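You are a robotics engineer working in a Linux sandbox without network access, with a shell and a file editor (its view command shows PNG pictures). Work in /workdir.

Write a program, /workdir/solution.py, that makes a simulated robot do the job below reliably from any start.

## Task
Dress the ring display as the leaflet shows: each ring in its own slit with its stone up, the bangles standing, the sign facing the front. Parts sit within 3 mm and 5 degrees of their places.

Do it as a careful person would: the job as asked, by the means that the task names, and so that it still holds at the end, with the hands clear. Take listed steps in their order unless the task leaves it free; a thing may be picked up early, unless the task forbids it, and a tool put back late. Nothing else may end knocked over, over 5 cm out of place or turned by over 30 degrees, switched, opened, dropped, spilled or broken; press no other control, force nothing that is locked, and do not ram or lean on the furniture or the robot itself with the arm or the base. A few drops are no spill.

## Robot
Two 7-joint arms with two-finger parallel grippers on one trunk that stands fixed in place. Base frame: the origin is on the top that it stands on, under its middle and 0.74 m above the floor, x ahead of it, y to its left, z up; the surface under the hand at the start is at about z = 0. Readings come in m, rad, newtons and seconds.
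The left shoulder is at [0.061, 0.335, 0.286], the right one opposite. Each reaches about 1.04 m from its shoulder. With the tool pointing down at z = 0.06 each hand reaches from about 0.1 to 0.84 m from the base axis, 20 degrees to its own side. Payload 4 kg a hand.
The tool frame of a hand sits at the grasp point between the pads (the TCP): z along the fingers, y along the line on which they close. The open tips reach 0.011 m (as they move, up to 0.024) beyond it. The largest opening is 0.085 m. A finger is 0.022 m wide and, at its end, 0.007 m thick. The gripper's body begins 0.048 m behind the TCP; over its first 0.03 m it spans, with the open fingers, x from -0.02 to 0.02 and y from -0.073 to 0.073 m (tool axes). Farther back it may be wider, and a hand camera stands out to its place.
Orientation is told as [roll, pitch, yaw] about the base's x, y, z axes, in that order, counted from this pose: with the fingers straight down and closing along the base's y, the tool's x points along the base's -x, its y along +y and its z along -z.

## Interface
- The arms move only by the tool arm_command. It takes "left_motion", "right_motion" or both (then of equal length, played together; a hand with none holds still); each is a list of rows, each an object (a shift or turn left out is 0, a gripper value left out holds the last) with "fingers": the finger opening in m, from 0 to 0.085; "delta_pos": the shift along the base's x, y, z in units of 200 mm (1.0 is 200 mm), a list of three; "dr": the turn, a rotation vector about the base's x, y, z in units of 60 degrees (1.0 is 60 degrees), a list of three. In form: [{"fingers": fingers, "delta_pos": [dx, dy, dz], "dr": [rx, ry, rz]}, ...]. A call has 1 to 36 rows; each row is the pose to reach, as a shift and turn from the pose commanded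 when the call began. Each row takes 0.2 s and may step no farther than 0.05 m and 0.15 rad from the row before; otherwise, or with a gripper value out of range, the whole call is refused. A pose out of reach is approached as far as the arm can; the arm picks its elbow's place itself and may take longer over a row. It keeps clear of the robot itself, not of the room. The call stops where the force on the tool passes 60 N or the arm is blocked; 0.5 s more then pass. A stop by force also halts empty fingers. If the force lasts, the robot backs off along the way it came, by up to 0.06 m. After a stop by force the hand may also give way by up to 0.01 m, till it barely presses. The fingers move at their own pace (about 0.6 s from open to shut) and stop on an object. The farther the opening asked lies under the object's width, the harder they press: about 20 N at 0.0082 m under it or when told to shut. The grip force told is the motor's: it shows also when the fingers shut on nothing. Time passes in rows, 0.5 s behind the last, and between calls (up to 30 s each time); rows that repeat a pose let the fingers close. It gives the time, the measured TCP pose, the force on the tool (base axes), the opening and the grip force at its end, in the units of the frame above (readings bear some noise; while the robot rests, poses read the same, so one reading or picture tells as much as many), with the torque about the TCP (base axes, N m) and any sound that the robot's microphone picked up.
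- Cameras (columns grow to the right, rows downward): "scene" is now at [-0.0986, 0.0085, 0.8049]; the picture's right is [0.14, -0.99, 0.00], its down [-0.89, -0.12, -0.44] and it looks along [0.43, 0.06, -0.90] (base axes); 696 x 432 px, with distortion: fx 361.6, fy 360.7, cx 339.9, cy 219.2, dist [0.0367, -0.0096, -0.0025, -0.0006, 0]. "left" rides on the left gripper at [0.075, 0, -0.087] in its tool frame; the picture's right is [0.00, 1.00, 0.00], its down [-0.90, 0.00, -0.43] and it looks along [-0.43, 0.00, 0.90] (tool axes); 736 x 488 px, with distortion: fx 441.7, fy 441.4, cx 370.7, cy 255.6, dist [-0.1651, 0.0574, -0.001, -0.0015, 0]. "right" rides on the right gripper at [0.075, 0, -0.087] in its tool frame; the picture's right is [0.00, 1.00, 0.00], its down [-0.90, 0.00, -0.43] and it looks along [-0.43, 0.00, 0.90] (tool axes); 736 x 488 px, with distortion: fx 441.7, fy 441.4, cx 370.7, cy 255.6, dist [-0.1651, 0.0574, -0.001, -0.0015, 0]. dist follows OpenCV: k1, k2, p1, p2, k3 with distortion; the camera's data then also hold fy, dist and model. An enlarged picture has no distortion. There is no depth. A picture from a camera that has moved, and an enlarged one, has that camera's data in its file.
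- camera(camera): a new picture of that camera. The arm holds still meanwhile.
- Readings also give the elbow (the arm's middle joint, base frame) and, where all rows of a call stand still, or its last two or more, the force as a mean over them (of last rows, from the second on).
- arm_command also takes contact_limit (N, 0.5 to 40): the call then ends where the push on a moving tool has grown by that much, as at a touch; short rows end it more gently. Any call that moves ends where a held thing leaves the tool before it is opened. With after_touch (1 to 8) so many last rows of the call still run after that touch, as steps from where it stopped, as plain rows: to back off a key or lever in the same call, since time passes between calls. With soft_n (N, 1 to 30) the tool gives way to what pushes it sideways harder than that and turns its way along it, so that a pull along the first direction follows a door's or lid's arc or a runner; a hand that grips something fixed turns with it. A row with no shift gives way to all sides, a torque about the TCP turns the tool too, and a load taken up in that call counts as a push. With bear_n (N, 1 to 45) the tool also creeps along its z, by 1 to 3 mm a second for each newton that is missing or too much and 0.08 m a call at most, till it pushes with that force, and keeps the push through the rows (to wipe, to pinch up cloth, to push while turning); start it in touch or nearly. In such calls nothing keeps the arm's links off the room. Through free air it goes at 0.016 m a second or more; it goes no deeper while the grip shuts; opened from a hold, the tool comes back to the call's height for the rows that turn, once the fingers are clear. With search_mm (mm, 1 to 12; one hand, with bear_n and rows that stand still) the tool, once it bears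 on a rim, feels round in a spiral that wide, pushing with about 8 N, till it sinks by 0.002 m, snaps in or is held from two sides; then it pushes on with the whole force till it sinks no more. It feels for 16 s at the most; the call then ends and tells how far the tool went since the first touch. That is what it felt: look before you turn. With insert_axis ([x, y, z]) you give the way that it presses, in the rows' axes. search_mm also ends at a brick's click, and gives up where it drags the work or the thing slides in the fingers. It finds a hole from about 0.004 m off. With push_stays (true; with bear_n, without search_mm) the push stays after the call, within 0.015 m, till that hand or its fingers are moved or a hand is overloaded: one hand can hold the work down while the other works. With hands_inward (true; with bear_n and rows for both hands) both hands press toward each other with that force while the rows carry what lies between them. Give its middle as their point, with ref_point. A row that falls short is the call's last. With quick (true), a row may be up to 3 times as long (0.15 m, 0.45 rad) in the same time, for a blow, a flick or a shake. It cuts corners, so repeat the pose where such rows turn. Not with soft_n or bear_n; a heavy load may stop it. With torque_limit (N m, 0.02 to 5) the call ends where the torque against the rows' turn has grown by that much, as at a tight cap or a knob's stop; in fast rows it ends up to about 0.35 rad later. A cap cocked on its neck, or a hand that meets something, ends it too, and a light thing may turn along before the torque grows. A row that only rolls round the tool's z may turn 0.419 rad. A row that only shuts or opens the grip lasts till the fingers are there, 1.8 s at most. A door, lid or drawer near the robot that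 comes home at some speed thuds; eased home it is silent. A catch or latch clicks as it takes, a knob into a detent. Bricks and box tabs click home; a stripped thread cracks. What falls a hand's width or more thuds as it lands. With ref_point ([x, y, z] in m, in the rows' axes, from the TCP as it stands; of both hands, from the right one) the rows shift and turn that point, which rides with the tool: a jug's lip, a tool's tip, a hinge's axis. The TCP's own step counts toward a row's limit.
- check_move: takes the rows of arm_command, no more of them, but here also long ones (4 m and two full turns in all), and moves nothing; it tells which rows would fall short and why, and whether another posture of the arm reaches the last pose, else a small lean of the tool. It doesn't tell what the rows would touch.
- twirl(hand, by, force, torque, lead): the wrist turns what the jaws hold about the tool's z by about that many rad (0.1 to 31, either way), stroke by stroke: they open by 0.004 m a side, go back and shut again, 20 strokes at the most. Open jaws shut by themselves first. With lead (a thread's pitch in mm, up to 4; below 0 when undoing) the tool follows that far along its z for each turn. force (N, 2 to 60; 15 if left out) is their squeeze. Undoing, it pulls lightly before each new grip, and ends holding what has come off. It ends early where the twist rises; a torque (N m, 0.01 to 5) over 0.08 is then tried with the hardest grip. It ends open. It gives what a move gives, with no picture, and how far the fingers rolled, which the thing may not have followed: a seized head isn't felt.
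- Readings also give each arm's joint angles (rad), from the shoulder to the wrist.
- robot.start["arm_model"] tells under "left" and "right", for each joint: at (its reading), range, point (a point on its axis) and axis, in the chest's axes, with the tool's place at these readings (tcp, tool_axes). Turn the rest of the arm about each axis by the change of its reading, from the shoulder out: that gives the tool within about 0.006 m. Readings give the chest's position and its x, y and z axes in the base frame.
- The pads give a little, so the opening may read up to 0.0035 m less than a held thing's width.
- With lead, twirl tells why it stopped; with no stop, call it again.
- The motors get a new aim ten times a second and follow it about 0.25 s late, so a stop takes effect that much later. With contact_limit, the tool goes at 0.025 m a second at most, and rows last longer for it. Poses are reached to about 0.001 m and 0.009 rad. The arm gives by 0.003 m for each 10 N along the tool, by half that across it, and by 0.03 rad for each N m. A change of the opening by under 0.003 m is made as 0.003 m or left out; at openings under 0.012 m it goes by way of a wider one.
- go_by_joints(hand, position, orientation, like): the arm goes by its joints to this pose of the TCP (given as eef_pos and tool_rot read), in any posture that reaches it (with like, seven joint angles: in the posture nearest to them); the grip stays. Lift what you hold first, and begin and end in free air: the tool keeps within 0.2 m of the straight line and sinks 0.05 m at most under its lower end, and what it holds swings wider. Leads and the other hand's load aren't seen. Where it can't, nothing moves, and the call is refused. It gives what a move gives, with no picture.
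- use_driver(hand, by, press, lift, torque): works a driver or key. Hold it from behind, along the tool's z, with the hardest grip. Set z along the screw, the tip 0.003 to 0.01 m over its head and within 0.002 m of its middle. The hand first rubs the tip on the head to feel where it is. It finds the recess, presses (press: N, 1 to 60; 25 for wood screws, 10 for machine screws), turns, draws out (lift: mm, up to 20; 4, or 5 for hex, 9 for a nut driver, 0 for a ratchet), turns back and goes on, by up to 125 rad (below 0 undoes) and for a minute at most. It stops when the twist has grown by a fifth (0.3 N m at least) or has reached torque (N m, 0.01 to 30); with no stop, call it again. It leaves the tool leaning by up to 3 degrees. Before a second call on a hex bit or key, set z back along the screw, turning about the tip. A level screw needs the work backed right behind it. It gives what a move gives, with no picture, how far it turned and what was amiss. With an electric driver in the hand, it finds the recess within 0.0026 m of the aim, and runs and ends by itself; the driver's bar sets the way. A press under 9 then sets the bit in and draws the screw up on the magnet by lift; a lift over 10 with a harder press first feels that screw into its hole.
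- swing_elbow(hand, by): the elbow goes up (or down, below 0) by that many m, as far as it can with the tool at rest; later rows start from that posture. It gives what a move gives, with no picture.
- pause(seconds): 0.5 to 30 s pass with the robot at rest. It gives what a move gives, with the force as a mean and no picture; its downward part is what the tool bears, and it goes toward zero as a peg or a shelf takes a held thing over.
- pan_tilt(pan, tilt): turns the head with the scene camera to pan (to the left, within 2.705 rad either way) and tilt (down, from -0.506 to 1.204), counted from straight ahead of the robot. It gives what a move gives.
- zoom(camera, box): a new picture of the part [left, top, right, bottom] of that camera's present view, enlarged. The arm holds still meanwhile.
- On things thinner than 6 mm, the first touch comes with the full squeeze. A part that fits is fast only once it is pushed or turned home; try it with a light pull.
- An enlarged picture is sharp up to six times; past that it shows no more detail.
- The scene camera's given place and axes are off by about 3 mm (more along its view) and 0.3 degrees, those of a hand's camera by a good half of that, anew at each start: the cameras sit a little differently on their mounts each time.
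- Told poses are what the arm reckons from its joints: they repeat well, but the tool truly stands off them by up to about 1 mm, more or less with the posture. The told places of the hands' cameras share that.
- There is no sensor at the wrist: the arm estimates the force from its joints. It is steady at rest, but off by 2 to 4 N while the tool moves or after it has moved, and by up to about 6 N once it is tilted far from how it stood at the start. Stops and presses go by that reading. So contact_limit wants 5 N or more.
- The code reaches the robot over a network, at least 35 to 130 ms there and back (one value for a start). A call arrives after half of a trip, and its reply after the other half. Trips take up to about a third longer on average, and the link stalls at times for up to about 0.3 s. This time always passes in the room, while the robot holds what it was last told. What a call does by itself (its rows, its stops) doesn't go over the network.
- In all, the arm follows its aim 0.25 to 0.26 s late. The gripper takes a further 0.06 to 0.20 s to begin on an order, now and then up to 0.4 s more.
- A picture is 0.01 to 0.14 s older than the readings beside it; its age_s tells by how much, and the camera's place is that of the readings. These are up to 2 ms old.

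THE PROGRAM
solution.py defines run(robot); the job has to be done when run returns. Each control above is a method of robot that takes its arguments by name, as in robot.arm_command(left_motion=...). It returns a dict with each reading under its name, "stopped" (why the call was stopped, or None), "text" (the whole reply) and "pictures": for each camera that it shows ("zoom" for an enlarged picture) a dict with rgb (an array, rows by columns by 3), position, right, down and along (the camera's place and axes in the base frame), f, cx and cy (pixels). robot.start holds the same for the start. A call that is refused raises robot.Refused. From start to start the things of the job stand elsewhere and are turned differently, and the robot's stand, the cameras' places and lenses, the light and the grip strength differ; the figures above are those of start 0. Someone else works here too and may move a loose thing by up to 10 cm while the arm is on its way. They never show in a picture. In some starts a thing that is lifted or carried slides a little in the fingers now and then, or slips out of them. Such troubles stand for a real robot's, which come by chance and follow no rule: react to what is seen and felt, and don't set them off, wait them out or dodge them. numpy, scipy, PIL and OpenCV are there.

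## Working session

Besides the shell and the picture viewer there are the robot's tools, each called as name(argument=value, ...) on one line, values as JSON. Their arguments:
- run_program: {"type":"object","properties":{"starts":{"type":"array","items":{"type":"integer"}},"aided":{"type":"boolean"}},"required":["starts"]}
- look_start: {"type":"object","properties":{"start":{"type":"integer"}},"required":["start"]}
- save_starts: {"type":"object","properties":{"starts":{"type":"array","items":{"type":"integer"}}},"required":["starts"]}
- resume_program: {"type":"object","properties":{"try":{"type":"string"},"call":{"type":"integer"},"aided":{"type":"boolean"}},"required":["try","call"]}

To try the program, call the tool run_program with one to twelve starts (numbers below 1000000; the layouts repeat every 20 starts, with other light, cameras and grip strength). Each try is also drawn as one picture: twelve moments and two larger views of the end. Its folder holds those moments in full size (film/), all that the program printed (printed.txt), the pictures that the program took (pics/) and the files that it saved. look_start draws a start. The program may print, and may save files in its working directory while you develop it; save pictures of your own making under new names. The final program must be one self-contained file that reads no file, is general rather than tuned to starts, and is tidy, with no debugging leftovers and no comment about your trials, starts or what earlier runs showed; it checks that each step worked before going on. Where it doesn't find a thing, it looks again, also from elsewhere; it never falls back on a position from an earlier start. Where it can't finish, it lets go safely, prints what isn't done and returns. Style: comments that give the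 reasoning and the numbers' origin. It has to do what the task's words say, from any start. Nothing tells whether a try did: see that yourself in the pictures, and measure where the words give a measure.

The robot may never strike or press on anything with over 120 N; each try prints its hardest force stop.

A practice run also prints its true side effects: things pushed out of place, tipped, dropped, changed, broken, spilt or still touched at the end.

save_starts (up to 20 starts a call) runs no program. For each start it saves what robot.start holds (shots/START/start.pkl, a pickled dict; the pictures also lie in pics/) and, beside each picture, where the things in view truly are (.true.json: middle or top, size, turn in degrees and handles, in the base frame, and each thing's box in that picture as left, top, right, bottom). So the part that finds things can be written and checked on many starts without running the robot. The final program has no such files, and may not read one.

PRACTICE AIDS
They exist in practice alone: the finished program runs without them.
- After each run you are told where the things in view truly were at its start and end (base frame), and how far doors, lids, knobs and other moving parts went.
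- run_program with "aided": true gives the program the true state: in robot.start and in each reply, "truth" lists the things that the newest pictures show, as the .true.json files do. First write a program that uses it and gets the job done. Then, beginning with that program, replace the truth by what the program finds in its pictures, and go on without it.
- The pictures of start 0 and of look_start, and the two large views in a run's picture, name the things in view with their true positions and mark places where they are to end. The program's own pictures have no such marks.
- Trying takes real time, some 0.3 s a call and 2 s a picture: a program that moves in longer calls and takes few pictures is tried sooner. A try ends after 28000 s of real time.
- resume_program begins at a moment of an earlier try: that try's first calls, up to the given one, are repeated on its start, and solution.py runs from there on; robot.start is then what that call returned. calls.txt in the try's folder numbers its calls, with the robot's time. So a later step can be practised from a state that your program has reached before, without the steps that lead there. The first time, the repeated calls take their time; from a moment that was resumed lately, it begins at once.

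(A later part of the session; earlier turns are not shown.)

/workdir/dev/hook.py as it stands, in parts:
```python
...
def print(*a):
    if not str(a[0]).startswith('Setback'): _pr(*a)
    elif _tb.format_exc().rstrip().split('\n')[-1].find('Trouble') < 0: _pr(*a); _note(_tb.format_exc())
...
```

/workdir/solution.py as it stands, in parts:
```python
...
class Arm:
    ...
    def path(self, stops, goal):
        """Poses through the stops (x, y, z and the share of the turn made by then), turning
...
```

View /workdir/v/a.png

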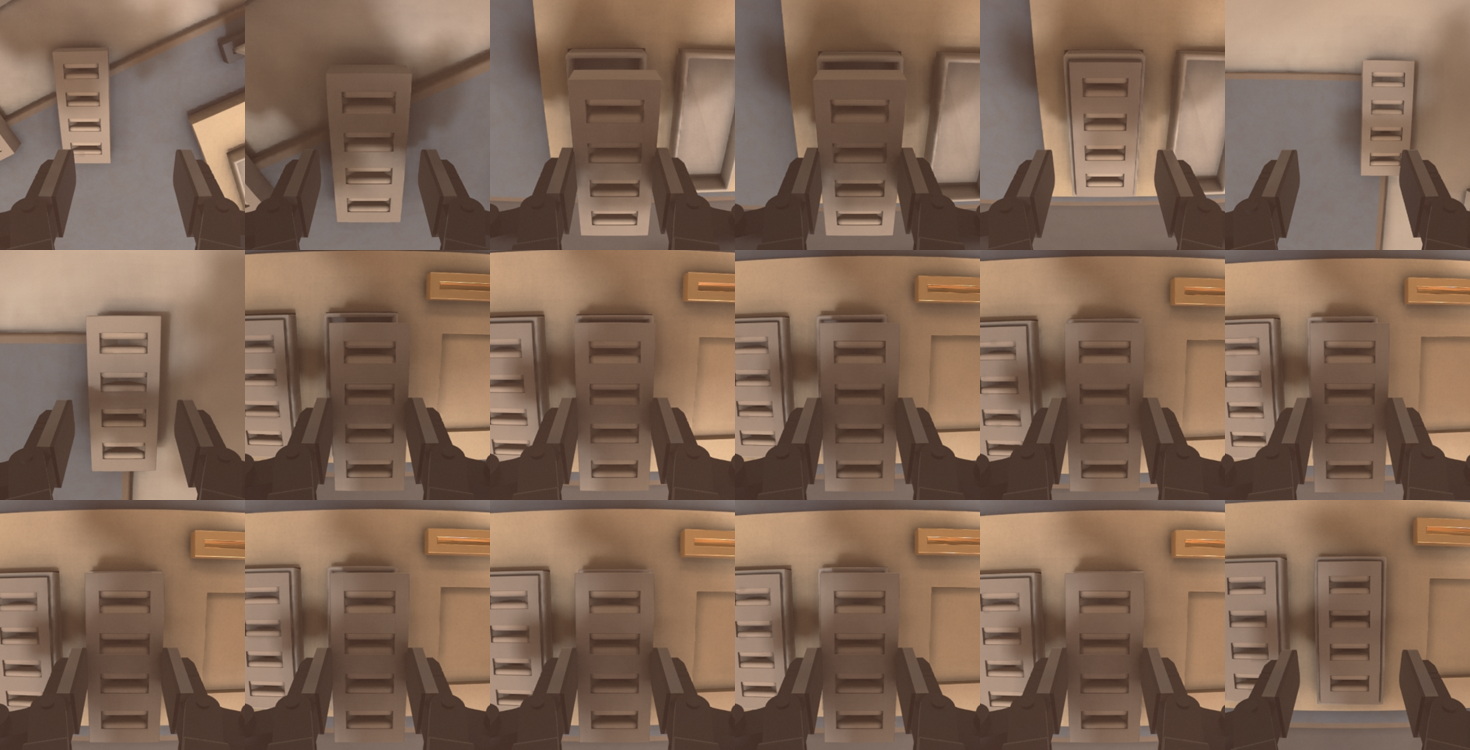

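run_program(starts=[108,128,148,129,135,139,144,145,154,121,130,136], aided=false)

```text
start 108: the program ran to its end; ended at 713 s after 562 calls; force stops 0; side effects: none; picture: runs/035_start108/film.png
truly, at the start (base frame, m): empty ring frame middle [0.162, 0.242, 0.018], turned -74.0 degrees; slotted ring pad middle [0.378, 0.229, 0.018], turned 114.0 degrees; empty ring frame middle [0.182, 0.369, 0.019], turned -122.0 degrees; slotted ring pad middle [0.418, 0.324, 0.016], turned -125.0 degrees; white pearl cocktail ring middle [0.219, -0.2, 0.03], turned -90.0 degrees; pink cocktail ring middle [0.191, -0.135, 0.029], turned -90.0 degrees; red cocktail ring middle [0.275, -0.2, 0.029], turned -90.0 degrees; orange cocktail ring middle [0.247, -0.135, 0.029], turned -90.0 degrees; blue cocktail ring middle [0.191, -0.2, 0.029], turned -90.0 degrees; green cocktail ring middle [0.275, -0.135, 0.029], turned -90.0 degrees; purple cocktail ring middle [0.247, -0.2, 0.029], turned -90.0 degrees; black cocktail ring middle [0.219, -0.135, 0.029], turned -90.0 degrees; slotted bangle block middle [0.416, -0.264, 0.021], turned -157.0 degrees; round gold display bangle middle [0.369, -0.155, 0.045], turned -90.0 degrees; round silver display bangle middle [0.331, -0.155, 0.045], turned -90.0 degrees; new season sign middle [0.385, 0.09, 0.047], turned -90.0 degrees
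truly, at the end (base frame, m): empty ring frame middle [0.254, 0.134, 0.03], turned -90.0 degrees; slotted ring pad middle [0.253, 0.134, 0.033], turned 90.0 degrees; empty ring frame middle [0.254, 0.066, 0.03], turned -90.0 degrees; slotted ring pad middle [0.254, 0.066, 0.033], turned -90.0 degrees; white pearl cocktail ring middle [0.285, 0.134, 0.047], turned 90.0 degrees; pink cocktail ring middle [0.264, 0.134, 0.046], turned 90.0 degrees; red cocktail ring middle [0.243, 0.134, 0.046], turned 90.0 degrees; orange cocktail ring middle [0.222, 0.134, 0.046], turned -90.0 degrees; blue cocktail ring middle [0.286, 0.067, 0.046], turned 90.0 degrees; green cocktail ring middle [0.265, 0.067, 0.046], turned 91.0 degrees; purple cocktail ring middle [0.243, 0.067, 0.046], turned 91.0 degrees; black cocktail ring middle [0.222, 0.067, 0.046], turned -90.0 degrees; slotted bangle block middle [0.255, -0.018, 0.033], turned -90.0 degrees; round gold display bangle middle [0.239, -0.018, 0.064], turned -90.0 degrees; round silver display bangle middle [0.271, -0.018, 0.064], turned -90.0 degrees; new season sign middle [0.32, -0.018, 0.064], turned -90.0 degrees
The display is dressed.

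start 128: the program ran to its end; ended at 775 s after 621 calls; force stops 0; side effects: none; picture: runs/035_start128/film.png
truly, at the start (base frame, m): empty ring frame middle [0.162, 0.242, 0.018], turned -74.0 degrees; slotted ring pad middle [0.378, 0.229, 0.018], turned 114.0 degrees; empty ring frame middle [0.182, 0.369, 0.019], turned -122.0 degrees; slotted ring pad middle [0.418, 0.324, 0.016], turned -125.0 degrees; pink cocktail ring middle [0.191, -0.135, 0.029], turned -90.0 degrees; red cocktail ring middle [0.275, -0.2, 0.029], turned -90.0 degrees; orange cocktail ring middle [0.247, -0.135, 0.029], turned -90.0 degrees; blue cocktail ring middle [0.191, -0.2, 0.029], turned -90.0 degrees; purple cocktail ring middle [0.247, -0.2, 0.029], turned -90.0 degrees; black cocktail ring middle [0.219, -0.135, 0.029], turned -90.0 degrees; slotted bangle block middle [0.416, -0.264, 0.021], turned -157.0 degrees; round gold display bangle middle [0.369, -0.155, 0.045], turned -90.0 degrees; round silver display bangle middle [0.331, -0.155, 0.045], turned -90.0 degrees; new season sign middle [0.385, 0.09, 0.047], turned -90.0 degrees; ring display leaflet middle [0.572, 0.025, 0.133], turned -89.0 degrees; ring display board middle [0.288, 0.05, 0.014], turned -90.0 degrees
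truly, at the end (base frame, m): empty ring frame middle [0.253, 0.133, 0.03], turned -90.0 degrees; slotted ring pad middle [0.253, 0.133, 0.033], turned 90.0 degrees; empty ring frame middle [0.254, 0.066, 0.03], turned -90.0 degrees; slotted ring pad middle [0.254, 0.067, 0.033], turned -90.0 degrees; orange cocktail ring middle [0.221, 0.134, 0.046], turned -90.0 degrees; blue cocktail ring middle [0.286, 0.066, 0.046], turned 89.0 degrees; green cocktail ring middle [0.264, 0.067, 0.046], turned 89.0 degrees; purple cocktail ring middle [0.243, 0.067, 0.046], turned -91.0 degrees; black cocktail ring middle [0.222, 0.067, 0.046], turned -90.0 degrees; slotted bangle block middle [0.255, -0.019, 0.033], turned -90.0 degrees; round gold display bangle middle [0.239, -0.019, 0.064], turned -90.0 degrees; round silver display bangle middle [0.27, -0.018, 0.064], turned -90.0 degrees; new season sign middle [0.321, -0.018, 0.064], turned -90.0 degrees
Setback: the purple ring slipped out of the fingers.
Setback: the blue ring has slid in the fingers.
Setback: the silver bangle slipped out of the fingers.
The display is dressed.

start 148: the program ran to its end; ended at 870 s after 700 calls; force stops 0; side effects: none; picture: runs/035_start148/film.png
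truly, at the start (base frame, m): empty ring frame middle [0.162, 0.242, 0.018], turned -74.0 degrees; slotted ring pad middle [0.378, 0.229, 0.018], turned 114.0 degrees; empty ring frame middle [0.182, 0.369, 0.019], turned -122.0 degrees; slotted ring pad middle [0.418, 0.324, 0.016], turned -125.0 degrees; white pearl cocktail ring middle [0.219, -0.2, 0.03], turned -90.0 degrees; pink cocktail ring middle [0.191, -0.135, 0.029], turned -90.0 degrees; red cocktail ring middle [0.275, -0.2, 0.029], turned -90.0 degrees; orange cocktail ring middle [0.247, -0.135, 0.029], turned -90.0 degrees; blue cocktail ring middle [0.191, -0.2, 0.029], turned -90.0 degrees; purple cocktail ring middle [0.247, -0.2, 0.029], turned -90.0 degrees; black cocktail ring middle [0.219, -0.135, 0.029], turned -90.0 degrees; slotted bangle block middle [0.416, -0.264, 0.021], turned -157.0 degrees; round gold display bangle middle [0.369, -0.155, 0.045], turned -90.0 degrees; round silver display bangle middle [0.331, -0.155, 0.045], turned -90.0 degrees; new season sign middle [0.385, 0.09, 0.047], turned -90.0 degrees; ring display leaflet middle [0.572, 0.025, 0.133], turned -89.0 degrees
truly, at the end (base frame, m): empty ring frame middle [0.253, 0.134, 0.03], turned -90.0 degrees; slotted ring pad middle [0.253, 0.134, 0.033], turned 90.0 degrees; empty ring frame middle [0.255, 0.066, 0.03], turned -90.0 degrees; slotted ring pad middle [0.255, 0.066, 0.033], turned -90.0 degrees; white pearl cocktail ring middle [0.284, 0.133, 0.047], turned 90.0 degrees; pink cocktail ring middle [0.263, 0.134, 0.046], turned 90.0 degrees; orange cocktail ring middle [0.221, 0.134, 0.046], turned 90.0 degrees; blue cocktail ring middle [0.287, 0.067, 0.046], turned 90.0 degrees; green cocktail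 ring middle [0.266, 0.067, 0.046], turned 90.0 degrees; purple cocktail ring middle [0.244, 0.067, 0.046], turned 90.0 degrees; black cocktail ring middle [0.223, 0.067, 0.046], turned -90.0 degrees; slotted bangle block middle [0.254, -0.018, 0.033], turned -90.0 degrees; round gold display bangle middle [0.239, -0.017, 0.064], turned -90.0 degrees; round silver display bangle middle [0.27, -0.017, 0.064], turned -90.0 degrees; new season sign middle [0.32, -0.018, 0.064], turned -90.0 degrees
Setback: the pad slipped out of the fingers.
Setback: the sign did not go in.
The display is dressed.

start 129: the program ran to its end; ended at 715 s after 562 calls; force stops 0; side effects: none; picture: runs/035_start129/film.png
truly, at the start (base frame, m): empty ring frame middle [0.241, 0.077, 0.019], turned -98.0 degrees; slotted ring pad middle [0.33, 0.104, 0.018], turned 175.0 degrees; empty ring frame middle [0.136, 0.201, 0.019], turned 89.0 degrees; slotted ring pad middle [0.238, 0.274, 0.015], turned -29.0 degrees; white pearl cocktail ring middle [0.169, -0.35, 0.03], turned -90.0 degrees; pink cocktail ring middle [0.141, -0.285, 0.029], turned -90.0 degrees; red cocktail ring middle [0.225, -0.35, 0.029], turned -90.0 degrees; orange cocktail ring middle [0.197, -0.285, 0.029], turned -90.0 degrees; blue cocktail ring middle [0.141, -0.35, 0.029], turned -90.0 degrees; purple cocktail ring middle [0.197, -0.35, 0.029], turned -90.0 degrees; black cocktail ring middle [0.169, -0.285, 0.029], turned -90.0 degrees; slotted bangle block middle [0.345, -0.395, 0.022], turned -7.0 degrees; round gold display bangle middle [0.319, -0.305, 0.045], turned -90.0 degrees; round silver display bangle middle [0.281, -0.305, 0.045], turned -90.0 degrees; new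 season sign middle [0.335, -0.06, 0.047], turned -90.0 degrees; ring display leaflet middle [0.511, -0.019, 0.133], turned -95.0 degrees
truly, at the end (base frame, m): empty ring frame middle [0.203, -0.017, 0.03], turned -90.0 degrees; slotted ring pad middle [0.204, -0.084, 0.033], turned 90.0 degrees; empty ring frame middle [0.205, -0.084, 0.03], turned 90.0 degrees; slotted ring pad middle [0.203, -0.017, 0.033], turned -90.0 degrees; white pearl cocktail ring middle [0.234, -0.017, 0.047], turned 90.0 degrees; pink cocktail ring middle [0.213, -0.017, 0.046], turned -91.0 degrees; red cocktail ring middle [0.192, -0.017, 0.046], turned 90.0 degrees; orange cocktail ring middle [0.171, -0.017, 0.046], turned -90.0 degrees; blue cocktail ring middle [0.236, -0.083, 0.046], turned 90.0 degrees; green cocktail ring middle [0.215, -0.084, 0.046], turned 89.0 degrees; purple cocktail ring middle [0.194, -0.083, 0.046], turned 91.0 degrees; black cocktail ring middle [0.173, -0.083, 0.046], turned -90.0 degrees; slotted bangle block middle [0.204, -0.169, 0.033], turned 90.0 degrees; round gold display bangle middle [0.188, -0.168, 0.064], turned -90.0 degrees; round silver display bangle middle [0.221, -0.168, 0.064], turned -90.0 degrees; new season sign middle [0.27, -0.168, 0.064], turned -90.0 degrees
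Setback: no way for the left arm.
The display is dressed.

start 135: the program ran to its end; ended at 666 s after 512 calls; force stops 0; side effects: none; picture: runs/035_start135/film.png
truly, at the start (base frame, m): empty ring frame middle [0.193, 0.168, 0.019], turned 99.0 degrees; slotted ring pad middle [0.427, 0.184, 0.014], turned 167.0 degrees; empty ring frame middle [0.253, 0.366, 0.016], turned -155.0 degrees; slotted ring pad middle [0.402, 0.338, 0.018], turned 160.0 degrees; white pearl cocktail ring middle [0.219, -0.25, 0.03], turned -90.0 degrees; pink cocktail ring middle [0.191, -0.185, 0.029], turned -90.0 degrees; red cocktail ring middle [0.275, -0.25, 0.029], turned -90.0 degrees; orange cocktail ring middle [0.247, -0.185, 0.029], turned -90.0 degrees; blue cocktail ring middle [0.191, -0.25, 0.029], turned -90.0 degrees; green cocktail ring middle [0.275, -0.185, 0.029], turned -90.0 degrees; purple cocktail ring middle [0.247, -0.25, 0.029], turned -90.0 degrees; black cocktail ring middle [0.219, -0.185, 0.029], turned -90.0 degrees; slotted bangle block middle [0.381, -0.303, 0.022], turned 133.0 degrees; round gold display bangle middle [0.369, -0.205, 0.045], turned -90.0 degrees; round silver display bangle middle [0.331, -0.205, 0.045], turned -90.0 degrees; new season sign middle [0.385, 0.04, 0.047], turned -90.0 degrees
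truly, at the end (base frame, m): empty ring frame middle [0.255, 0.083, 0.03], turned 90.0 degrees; slotted ring pad middle [0.255, 0.016, 0.033], turned -90.0 degrees; empty ring frame middle [0.255, 0.016, 0.03], turned 90.0 degrees; slotted ring pad middle [0.255, 0.083, 0.033], turned 90.0 degrees; white pearl cocktail ring middle [0.287, 0.083, 0.047], turned 90.0 degrees; pink cocktail ring middle [0.266, 0.082, 0.046], turned 90.0 degrees; red cocktail ring middle [0.245, 0.083, 0.046], turned 90.0 degrees; orange cocktail ring middle [0.224, 0.082, 0.046], turned -90.0 degrees; blue cocktail ring middle [0.287, 0.016, 0.046], turned 90.0 degrees; green cocktail ring middle [0.265, 0.016, 0.046], turned 89.0 degrees; purple cocktail ring middle [0.244, 0.016, 0.046], turned 90.0 degrees; black cocktail ring middle [0.223, 0.016, 0.046], turned -89.0 degrees; slotted bangle block middle [0.255, -0.068, 0.033], turned 90.0 degrees; round gold display bangle middle [0.239, -0.068, 0.064], turned -90.0 degrees; round silver display bangle middle [0.271, -0.068, 0.064], turned -90.0 degrees; new season sign middle [0.32, -0.068, 0.064], turned -90.0 degrees
The display is dressed.

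start 139: the program ran to its end; ended at 678 s after 575 calls; force stops 0; side effects: none; picture: runs/035_start139/film.png
truly, at the start (base frame, m): empty ring frame middle [0.23, 0.19, 0.019], turned -90.0 degrees; slotted ring pad middle [0.348, 0.19, 0.018], turned -90.0 degrees; empty ring frame middle [0.197, 0.317, 0.019], turned 32.0 degrees; slotted ring pad middle [0.448, 0.274, 0.014], turned 133.0 degrees; white pearl cocktail ring middle [0.219, -0.25, 0.03], turned -90.0 degrees; pink cocktail ring middle [0.191, -0.185, 0.029], turned -90.0 degrees; red cocktail ring middle [0.275, -0.25, 0.029], turned -90.0 degrees; orange cocktail ring middle [0.247, -0.185, 0.029], turned -90.0 degrees; blue cocktail ring middle [0.191, -0.25, 0.029], turned -90.0 degrees; green cocktail ring middle [0.275, -0.185, 0.029], turned -90.0 degrees; purple cocktail ring middle [0.247, -0.25, 0.029], turned -90.0 degrees; black cocktail ring middle [0.219, -0.185, 0.029], turned -90.0 degrees; slotted bangle block middle [0.368, -0.295, 0.022], turned -87.0 degrees; round gold display bangle middle [0.369, -0.205, 0.045], turned -90.0 degrees; round silver display bangle middle [0.331, -0.205, 0.045], turned -90.0 degrees; new season sign middle [0.385, 0.04, 0.048], turned -90.0 degrees
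truly, at the end (base frame, m): empty ring frame middle [0.254, 0.016, 0.03], turned -90.0 degrees; slotted ring pad middle [0.255, 0.083, 0.033], turned -90.0 degrees; empty ring frame middle [0.255, 0.083, 0.03], turned -90.0 degrees; slotted ring pad middle [0.254, 0.015, 0.033], turned 90.0 degrees; white pearl cocktail ring middle [0.287, 0.084, 0.047], turned 90.0 degrees; pink cocktail ring middle [0.265, 0.083, 0.046], turned 91.0 degrees; red cocktail ring middle [0.244, 0.084, 0.046], turned 91.0 degrees; orange cocktail ring middle [0.223, 0.083, 0.046], turned -90.0 degrees; blue cocktail ring middle [0.286, 0.015, 0.046], turned 90.0 degrees; green cocktail ring middle [0.264, 0.015, 0.046], turned 90.0 degrees; purple cocktail ring middle [0.243, 0.015, 0.046], turned 90.0 degrees; black cocktail ring middle [0.222, 0.015, 0.046], turned -90.0 degrees; slotted bangle block middle [0.255, -0.068, 0.033], turned -90.0 degrees; round gold display bangle middle [0.239, -0.068, 0.064], turned -90.0 degrees; round silver display bangle middle [0.271, -0.068, 0.064], turned -90.0 degrees; new season sign middle [0.32, -0.068, 0.064], turned -90.0 degrees
Setback: the frame is not where it was.
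The display is dressed.

start 144: the program ran to its end; ended at 984 s after 766 calls; force stops 0; side effects: none; picture: runs/035_start144/film.png
truly, at the start (base frame, m): empty ring frame middle [0.23, 0.09, 0.019], turned -90.0 degrees; slotted ring pad middle [0.382, 0.096, 0.018], turned -15.0 degrees; empty ring frame middle [0.182, 0.211, 0.019], turned 42.0 degrees; slotted ring pad middle [0.339, 0.245, 0.018], turned 30.0 degrees; slotted bangle block middle [0.35, -0.41, 0.022], turned -90.0 degrees; round gold display bangle middle [0.369, -0.305, 0.045], turned -90.0 degrees; round silver display bangle middle [0.331, -0.305, 0.045], turned -90.0 degrees; new season sign middle [0.385, -0.06, 0.047], turned -90.0 degrees; cloth basket middle [0.423, -0.6, 0.04], turned -90.0 degrees; pink polishing cloth middle [0.341, -0.584, 0.039], its own corners [[0.388, -0.507, 0.016], [0.348, -0.57, 0.005], [0.377, -0.686, 0.063], [0.296, -0.541, 0.041]], 23% lying open; purple display cloth middle [0.487, -0.648, 0.034], its own corners [[0.516, -0.558, 0.006], [0.477, -0.63, 0.005], [0.522, -0.701, 0.094], [0.504, -0.621, 0.04]], 16% lying open; ring display leaflet middle [0.557, -0.175, 0.133], turned -86.0 degrees; yellow dusting cloth middle [0.353, -0.683, 0.045], its own corners [[0.391, -0.609, 0.005], [0.348, -0.668, 0.005], [0.348, -0.722, 0.003], [0.297, -0.733, 0.05]], 18% lying open; display deck middle [0.268, -0.1, 0.023], turned -90.0 degrees; ring display board middle [0.288, -0.1, 0.014], turned -90.0 degrees
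truly, at the end (base frame, m): empty ring frame middle [0.255, -0.017, 0.03], turned -90.0 degrees; slotted ring pad middle [0.255, -0.084, 0.033], turned -90.0 degrees; empty ring frame middle [0.255, -0.084, 0.03], turned -90.0 degrees; slotted ring pad middle [0.254, -0.017, 0.033], turned -90.0 degrees; white pearl cocktail ring middle [0.286, -0.018, 0.047], turned 90.0 degrees; pink cocktail ring middle [0.265, -0.017, 0.046], turned 91.0 degrees; red cocktail ring middle [0.243, -0.017, 0.046], turned 91.0 degrees; orange cocktail ring middle [0.222, -0.017, 0.046], turned -90.0 degrees; blue cocktail ring middle [0.287, -0.085, 0.046], turned 90.0 degrees; green cocktail ring middle [0.266, -0.084, 0.046], turned 90.0 degrees; purple cocktail ring middle [0.245, -0.085, 0.046], turned 91.0 degrees; black cocktail ring middle [0.223, -0.084, 0.046], turned -89.0 degrees; slotted bangle block middle [0.255, -0.167, 0.033], turned -90.0 degrees; round gold display bangle middle [0.239, -0.167, 0.064], turned -90.0 degrees; round silver display bangle middle [0.271, -0.168, 0.064], turned -90.0 degrees; new season sign middle [0.32, -0.169, 0.064], turned -90.0 degrees
Setback: no room for the fingers at the pink ring.
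Setback: no room or no reach for the hand at the pink ring.
Setback: the sign is not where it was.
Setback: the sign did not go in.
The display is dressed.

start 145: the program ran to its end; ended at 881 s after 706 calls; force stops 0; side effects: none; picture: runs/035_start145/film.png
truly, at the start (base frame, m): empty ring frame middle [0.23, 0.19, 0.019], turned -90.0 degrees; slotted ring pad middle [0.348, 0.19, 0.018], turned -90.0 degrees; empty ring frame middle [0.416, 0.345, 0.017], turned 79.0 degrees; slotted ring pad middle [0.263, 0.27, 0.018], turned -127.0 degrees; white pearl cocktail ring middle [0.219, -0.25, 0.03], turned -90.0 degrees; pink cocktail ring middle [0.191, -0.185, 0.029], turned -90.0 degrees; red cocktail ring middle [0.275, -0.25, 0.029], turned -90.0 degrees; orange cocktail ring middle [0.247, -0.185, 0.029], turned -90.0 degrees; blue cocktail ring middle [0.19, -0.319, 0.013], turned -131.0 degrees; green cocktail ring middle [0.275, -0.185, 0.029], turned -90.0 degrees; purple cocktail ring middle [0.247, -0.25, 0.029], turned -90.0 degrees; black cocktail ring middle [0.219, -0.185, 0.029], turned -90.0 degrees; slotted bangle block middle [0.369, -0.324, 0.022], turned 159.0 degrees; round gold display bangle middle [0.369, -0.205, 0.045], turned -90.0 degrees; round silver display bangle middle [0.331, -0.205, 0.045], turned -90.0 degrees; new season sign middle [0.385, 0.04, 0.047], turned -90.0 degrees
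truly, at the end (base frame, m): empty ring frame middle [0.255, 0.084, 0.03], turned -90.0 degrees; slotted ring pad middle [0.253, 0.016, 0.033], turned -90.0 degrees; empty ring frame middle [0.253, 0.016, 0.03], turned 90.0 degrees; slotted ring pad middle [0.255, 0.084, 0.033], turned 90.0 degrees; white pearl cocktail ring middle [0.287, 0.084, 0.047], turned 90.0 degrees; pink cocktail ring middle [0.266, 0.084, 0.046], turned 89.0 degrees; red cocktail ring middle [0.245, 0.084, 0.046], turned 90.0 degrees; orange cocktail ring middle [0.223, 0.084, 0.046], turned -90.0 degrees; blue cocktail ring middle [0.284, 0.016, 0.046], turned 90.0 degrees; green cocktail ring middle [0.264, 0.017, 0.046], turned 90.0 degrees; purple cocktail ring middle [0.242, 0.017, 0.046], turned 90.0 degrees; black cocktail ring middle [0.221, 0.016, 0.046], turned -90.0 degrees; slotted bangle block middle [0.255, -0.068, 0.033], turned 90.0 degrees; round gold display bangle middle [0.239, -0.068, 0.064], turned -90.0 degrees; round silver display bangle middle [0.271, -0.068, 0.064], turned -90.0 degrees; new season sign middle [0.319, -0.068, 0.064], turned -90.0 degrees
Setback: the pad is not where it was.
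Setback: the purple ring did not go in.
Setback: the sign is not where it was.
The display is dressed.

start 154: the program ran to its end; ended at 659 s after 530 calls; force stops 0; side effects: none; picture: runs/035_start154/film.png
truly, at the start (base frame, m): empty ring frame middle [0.16, 0.179, 0.017], turned 91.0 degrees; slotted ring pad middle [0.359, 0.219, 0.018], turned -68.0 degrees; empty ring frame middle [0.241, 0.263, 0.019], turned -67.0 degrees; slotted ring pad middle [0.422, 0.327, 0.016], turned -80.0 degrees; white pearl cocktail ring middle [0.219, -0.25, 0.03], turned -90.0 degrees; pink cocktail ring middle [0.191, -0.185, 0.029], turned -90.0 degrees; red cocktail ring middle [0.275, -0.25, 0.029], turned -90.0 degrees; orange cocktail ring middle [0.247, -0.185, 0.029], turned -90.0 degrees; blue cocktail ring middle [0.191, -0.25, 0.029], turned -90.0 degrees; purple cocktail ring middle [0.247, -0.25, 0.029], turned -90.0 degrees; black cocktail ring middle [0.219, -0.185, 0.029], turned -90.0 degrees; slotted bangle block middle [0.393, -0.338, 0.022], turned -91.0 degrees; round gold display bangle middle [0.369, -0.205, 0.045], turned -90.0 degrees; round silver display bangle middle [0.331, -0.205, 0.045], turned -90.0 degrees; new season sign middle [0.385, 0.04, 0.047], turned -90.0 degrees; ring display leaflet middle [0.555, -0.033, 0.133], turned -91.0 degrees
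truly, at the end (base frame, m): empty ring frame middle [0.255, 0.016, 0.03], turned -90.0 degrees; slotted ring pad middle [0.255, 0.082, 0.033], turned -90.0 degrees; empty ring frame middle [0.255, 0.083, 0.03], turned -90.0 degrees; slotted ring pad middle [0.255, 0.016, 0.033], turned -90.0 degrees; white pearl cocktail ring middle [0.287, 0.083, 0.047], turned 90.0 degrees; pink cocktail ring middle [0.266, 0.083, 0.046], turned 90.0 degrees; red cocktail ring middle [0.245, 0.083, 0.046], turned 90.0 degrees; orange cocktail ring middle [0.224, 0.083, 0.046], turned -91.0 degrees; blue cocktail ring middle [0.287, 0.016, 0.046], turned 90.0 degrees; green cocktail ring middle [0.265, 0.016, 0.046], turned 90.0 degrees; purple cocktail ring middle [0.244, 0.016, 0.046], turned 90.0 degrees; black cocktail ring middle [0.223, 0.016, 0.046], turned -90.0 degrees; slotted bangle block middle [0.255, -0.068, 0.033], turned 90.0 degrees; round gold display bangle middle [0.239, -0.067, 0.064], turned -90.0 degrees; round silver display bangle middle [0.271, -0.067, 0.064], turned -90.0 degrees; new season sign middle [0.32, -0.067, 0.064], turned -90.0 degrees
Setback: the frame is not where it was.
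The display is dressed.

start 121: the program ran to its end; ended at 674 s after 543 calls; force stops 0; side effects: none; picture: runs/035_start121/film.png
truly, at the start (base frame, m): empty ring frame middle [0.23, 0.09, 0.019], turned -90.0 degrees; slotted ring pad middle [0.394, 0.085, 0.018], turned 57.0 degrees; empty ring frame middle [0.157, 0.161, 0.017], turned 89.0 degrees; slotted ring pad middle [0.44, 0.189, 0.014], turned 75.0 degrees; white pearl cocktail ring middle [0.219, -0.35, 0.03], turned -90.0 degrees; pink cocktail ring middle [0.191, -0.285, 0.029], turned -90.0 degrees; red cocktail ring middle [0.275, -0.35, 0.029], turned -90.0 degrees; orange cocktail ring middle [0.247, -0.285, 0.029], turned -90.0 degrees; blue cocktail ring middle [0.191, -0.35, 0.029], turned -90.0 degrees; green cocktail ring middle [0.275, -0.285, 0.029], turned -90.0 degrees; purple cocktail ring middle [0.247, -0.35, 0.029], turned -90.0 degrees; black cocktail ring middle [0.219, -0.285, 0.029], turned -90.0 degrees; slotted bangle block middle [0.324, -0.42, 0.022], turned 30.0 degrees; round gold display bangle middle [0.369, -0.305, 0.045], turned -90.0 degrees; round silver display bangle middle [0.331, -0.305, 0.045], turned -90.0 degrees; new season sign middle [0.385, -0.06, 0.047], turned -90.0 degrees
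truly, at the end (base frame, m): empty ring frame middle [0.254, -0.084, 0.03], turned -90.0 degrees; slotted ring pad middle [0.253, -0.017, 0.033], turned 90.0 degrees; empty ring frame middle [0.253, -0.017, 0.03], turned -90.0 degrees; slotted ring pad middle [0.254, -0.084, 0.033], turned 90.0 degrees; white pearl cocktail ring middle [0.284, -0.017, 0.047], turned 91.0 degrees; pink cocktail ring middle [0.264, -0.017, 0.046], turned 90.0 degrees; red cocktail ring middle [0.242, -0.017, 0.046], turned 90.0 degrees; orange cocktail ring middle [0.221, -0.017, 0.046], turned -89.0 degrees; blue cocktail ring middle [0.285, -0.084, 0.046], turned 90.0 degrees; green cocktail ring middle [0.265, -0.085, 0.046], turned 90.0 degrees; purple cocktail ring middle [0.243, -0.084, 0.046], turned 90.0 degrees; black cocktail ring middle [0.222, -0.084, 0.046], turned -90.0 degrees; slotted bangle block middle [0.255, -0.169, 0.033], turned 90.0 degrees; round gold display bangle middle [0.239, -0.169, 0.064], turned -90.0 degrees; round silver display bangle middle [0.27, -0.169, 0.064], turned -90.0 degrees; new season sign middle [0.321, -0.168, 0.064], turned -90.0 degrees
The display is dressed.

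start 130: the program ran to its end; ended at 1264 s after 1033 calls; force stops 0; side effects: none; picture: runs/035_start130/film.png
truly, at the start (base frame, m): empty ring frame middle [0.163, 0.175, 0.018], turned -97.0 degrees; slotted ring pad middle [0.396, 0.19, 0.018], turned -14.0 degrees; empty ring frame middle [0.357, 0.369, 0.016], turned 134.0 degrees; slotted ring pad middle [0.235, 0.344, 0.018], turned 164.0 degrees; white pearl cocktail ring middle [0.219, -0.25, 0.03], turned -90.0 degrees; pink cocktail ring middle [0.191, -0.185, 0.029], turned -90.0 degrees; red cocktail ring middle [0.275, -0.25, 0.029], turned -90.0 degrees; orange cocktail ring middle [0.247, -0.185, 0.029], turned -90.0 degrees; blue cocktail ring middle [0.191, -0.25, 0.029], turned -90.0 degrees; green cocktail ring middle [0.275, -0.185, 0.029], turned -90.0 degrees; purple cocktail ring middle [0.247, -0.25, 0.029], turned -90.0 degrees; black cocktail ring middle [0.219, -0.185, 0.029], turned -90.0 degrees; slotted bangle block middle [0.364, -0.294, 0.022], turned 1.0 degrees; round gold display bangle middle [0.369, -0.205, 0.045], turned -90.0 degrees; round silver display bangle middle [0.331, -0.205, 0.045], turned -90.0 degrees; new season sign middle [0.385, 0.04, 0.047], turned -90.0 degrees
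truly, at the end (base frame, m): empty ring frame middle [0.254, 0.083, 0.03], turned 90.0 degrees; slotted ring pad middle [0.255, 0.083, 0.033], turned 90.0 degrees; empty ring frame middle [0.254, 0.016, 0.03], turned 90.0 degrees; slotted ring pad middle [0.254, 0.016, 0.033], turned 91.0 degrees; pink cocktail ring middle [0.265, 0.083, 0.046], turned 91.0 degrees; red cocktail ring middle [0.244, 0.083, 0.046], turned 90.0 degrees; orange cocktail ring middle [0.223, 0.083, 0.046], turned -90.0 degrees; blue cocktail ring middle [0.286, 0.016, 0.046], turned 91.0 degrees; green cocktail ring middle [0.264, 0.016, 0.046], turned 92.0 degrees; purple cocktail ring middle [0.244, 0.015, 0.046], turned 91.0 degrees; black cocktail ring middle [0.222, 0.016, 0.046], turned -89.0 degrees; slotted bangle block middle [0.255, -0.069, 0.033], turned 90.0 degrees; round gold display bangle middle [0.239, -0.069, 0.064], turned -90.0 degrees; round silver display bangle middle [0.271, -0.068, 0.064], turned -90.0 degrees; new season sign middle [0.391, -0.027, 0.017], turned -10.0 degrees
Setback: the pad slipped out of the fingers.
Setback: the pad did not go in.
Setback: the pad has slid in the fingers.
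Setback: the green ring slipped out of the fingers.
Setback: the green ring did not go in.
Setback: the silver bangle did not go in.
Setback: the sign slipped out of the fingers.
Setback: the fingers did not shut on the sign as they should.
Setback: the fingers did not shut on the sign as they should.
Setback: the left arm stopped short: out of reach.
Setback: the fingers did not shut on the sign as they should.
Setback: the fingers did not shut on the sign as they should.
Setback: the fingers did not shut on the sign as they should.
Setback: the fingers did not shut on the sign as they should.
Setback: the sign slipped out of the fingers.
Setback: the sign is not where it was.
Setback: the sign slipped out of the fingers.
Setback: no room for the fingers at the sign.
Setback: no room for the fingers at the sign.
Setback: no room for the fingers at the sign.
Setback: no room for the fingers at the sign.
Setback: no room for the fingers at the sign.
Setback: no room for the fingers at the sign.
Setback: the sign is not where it was.
Setback: no room for the fingers at the sign.
Setback: the fingers did not shut on the sign as they should.
Not done: sign.

start 136: the program ran to its end; ended at 752 s after 594 calls; force stops 0; side effects: none; picture: runs/035_start136/film.png
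truly, at the start (base frame, m): empty ring frame middle [0.203, 0.186, 0.019], turned 109.0 degrees; slotted ring pad middle [0.349, 0.179, 0.018], turned 95.0 degrees; empty ring frame middle [0.395, 0.342, 0.019], turned 93.0 degrees; slotted ring pad middle [0.282, 0.308, 0.018], turned 8.0 degrees; white pearl cocktail ring middle [0.219, -0.25, 0.03], turned -90.0 degrees; pink cocktail ring middle [0.191, -0.185, 0.029], turned -90.0 degrees; red cocktail ring middle [0.275, -0.25, 0.029], turned -90.0 degrees; orange cocktail ring middle [0.247, -0.185, 0.029], turned -90.0 degrees; blue cocktail ring middle [0.191, -0.25, 0.029], turned -90.0 degrees; green cocktail ring middle [0.275, -0.185, 0.029], turned -90.0 degrees; purple cocktail ring middle [0.247, -0.25, 0.029], turned -90.0 degrees; black cocktail ring middle [0.219, -0.185, 0.029], turned -90.0 degrees; slotted bangle block middle [0.389, -0.326, 0.022], turned -93.0 degrees; round gold display bangle middle [0.369, -0.205, 0.045], turned -90.0 degrees; round silver display bangle middle [0.331, -0.205, 0.045], turned -90.0 degrees; new season sign middle [0.385, 0.04, 0.047], turned -90.0 degrees
truly, at the end (base frame, m): empty ring frame middle [0.254, 0.083, 0.03], turned 90.0 degrees; slotted ring pad middle [0.254, 0.083, 0.033], turned 90.0 degrees; empty ring frame middle [0.254, 0.016, 0.03], turned 90.0 degrees; slotted ring pad middle [0.254, 0.016, 0.033], turned -90.0 degrees; white pearl cocktail ring middle [0.286, 0.083, 0.047], turned 90.0 degrees; pink cocktail ring middle [0.265, 0.083, 0.046], turned -89.0 degrees; red cocktail ring middle [0.243, 0.083, 0.046], turned 92.0 degrees; orange cocktail ring middle [0.222, 0.083, 0.046], turned -90.0 degrees; blue cocktail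 ring middle [0.286, 0.016, 0.046], turned 90.0 degrees; green cocktail ring middle [0.265, 0.016, 0.046], turned 90.0 degrees; purple cocktail ring middle [0.244, 0.016, 0.046], turned 90.0 degrees; black cocktail ring middle [0.222, 0.016, 0.046], turned -89.0 degrees; slotted bangle block middle [0.254, -0.068, 0.033], turned -90.0 degrees; round gold display bangle middle [0.239, -0.068, 0.064], turned -90.0 degrees; round silver display bangle middle [0.271, -0.068, 0.064], turned -90.0 degrees; new season sign middle [0.32, -0.068, 0.064], turned -90.0 degrees
Setback: the pink ring has slid in the fingers.
Setback: the sign did not go in.
Setback: the sign did not go in.
Setback: the sign did not go in.
The display is dressed.
```

```bash
cd /workdir; cp solution.py dev/final_b.py; python - <<'E'
import glob,os
from PIL import Image,ImageDraw
fs=sorted(glob.glob('/workdir/runs/035_start130/pics/*.png'),key=lambda f:int(os.path.basename(f).split('_')[0]))
fs=[f for f in fs if ('left' in f or 'right' in f) and not os.path.basename(f).startswith('000')]
print(len(fs),[os.path.basename(f)[:-4].replace('_left','l').replace('_right','r') for f in fs[-62:]])
fs=fs[-56:-8:2]
M=Image.new('RGB',(260*6,215*4))
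for i,f in enumerate(fs):
    im=Image.open(f).crop((110,30,630,460)).resize((260,215)); ImageDraw.Draw(im).text((3,3),os.path.basename(f),fill='yellow'); M.paste(im,(i%6*260,i//6*215))
M.save('/workdir/v/a.png')
E
```

```text
140 ['566l', '573l', '577l', '587l', '590l', '596l', '603l', '607l', '616l', '619l', '625l', '630l', '634l', '642l', '645l', '656l', '659l', '665l', '670l', '674l', '700r', '705r', '736r', '740r', '751r', '756r', '772l', '776l', '783l', '787l', '802r', '806r', '818r', '822r', '834r', '838r', '849r', '854r', '881l', '885l', '896l', '899l', '905r', '911r', '938r', '942r', '947r', '951r', '956r', '960r', '965r', '969r', '974r', '978r', '997l', '1001l', '1020r', '1039r', '1044r', '1048r', '1067l', '1071l']
```

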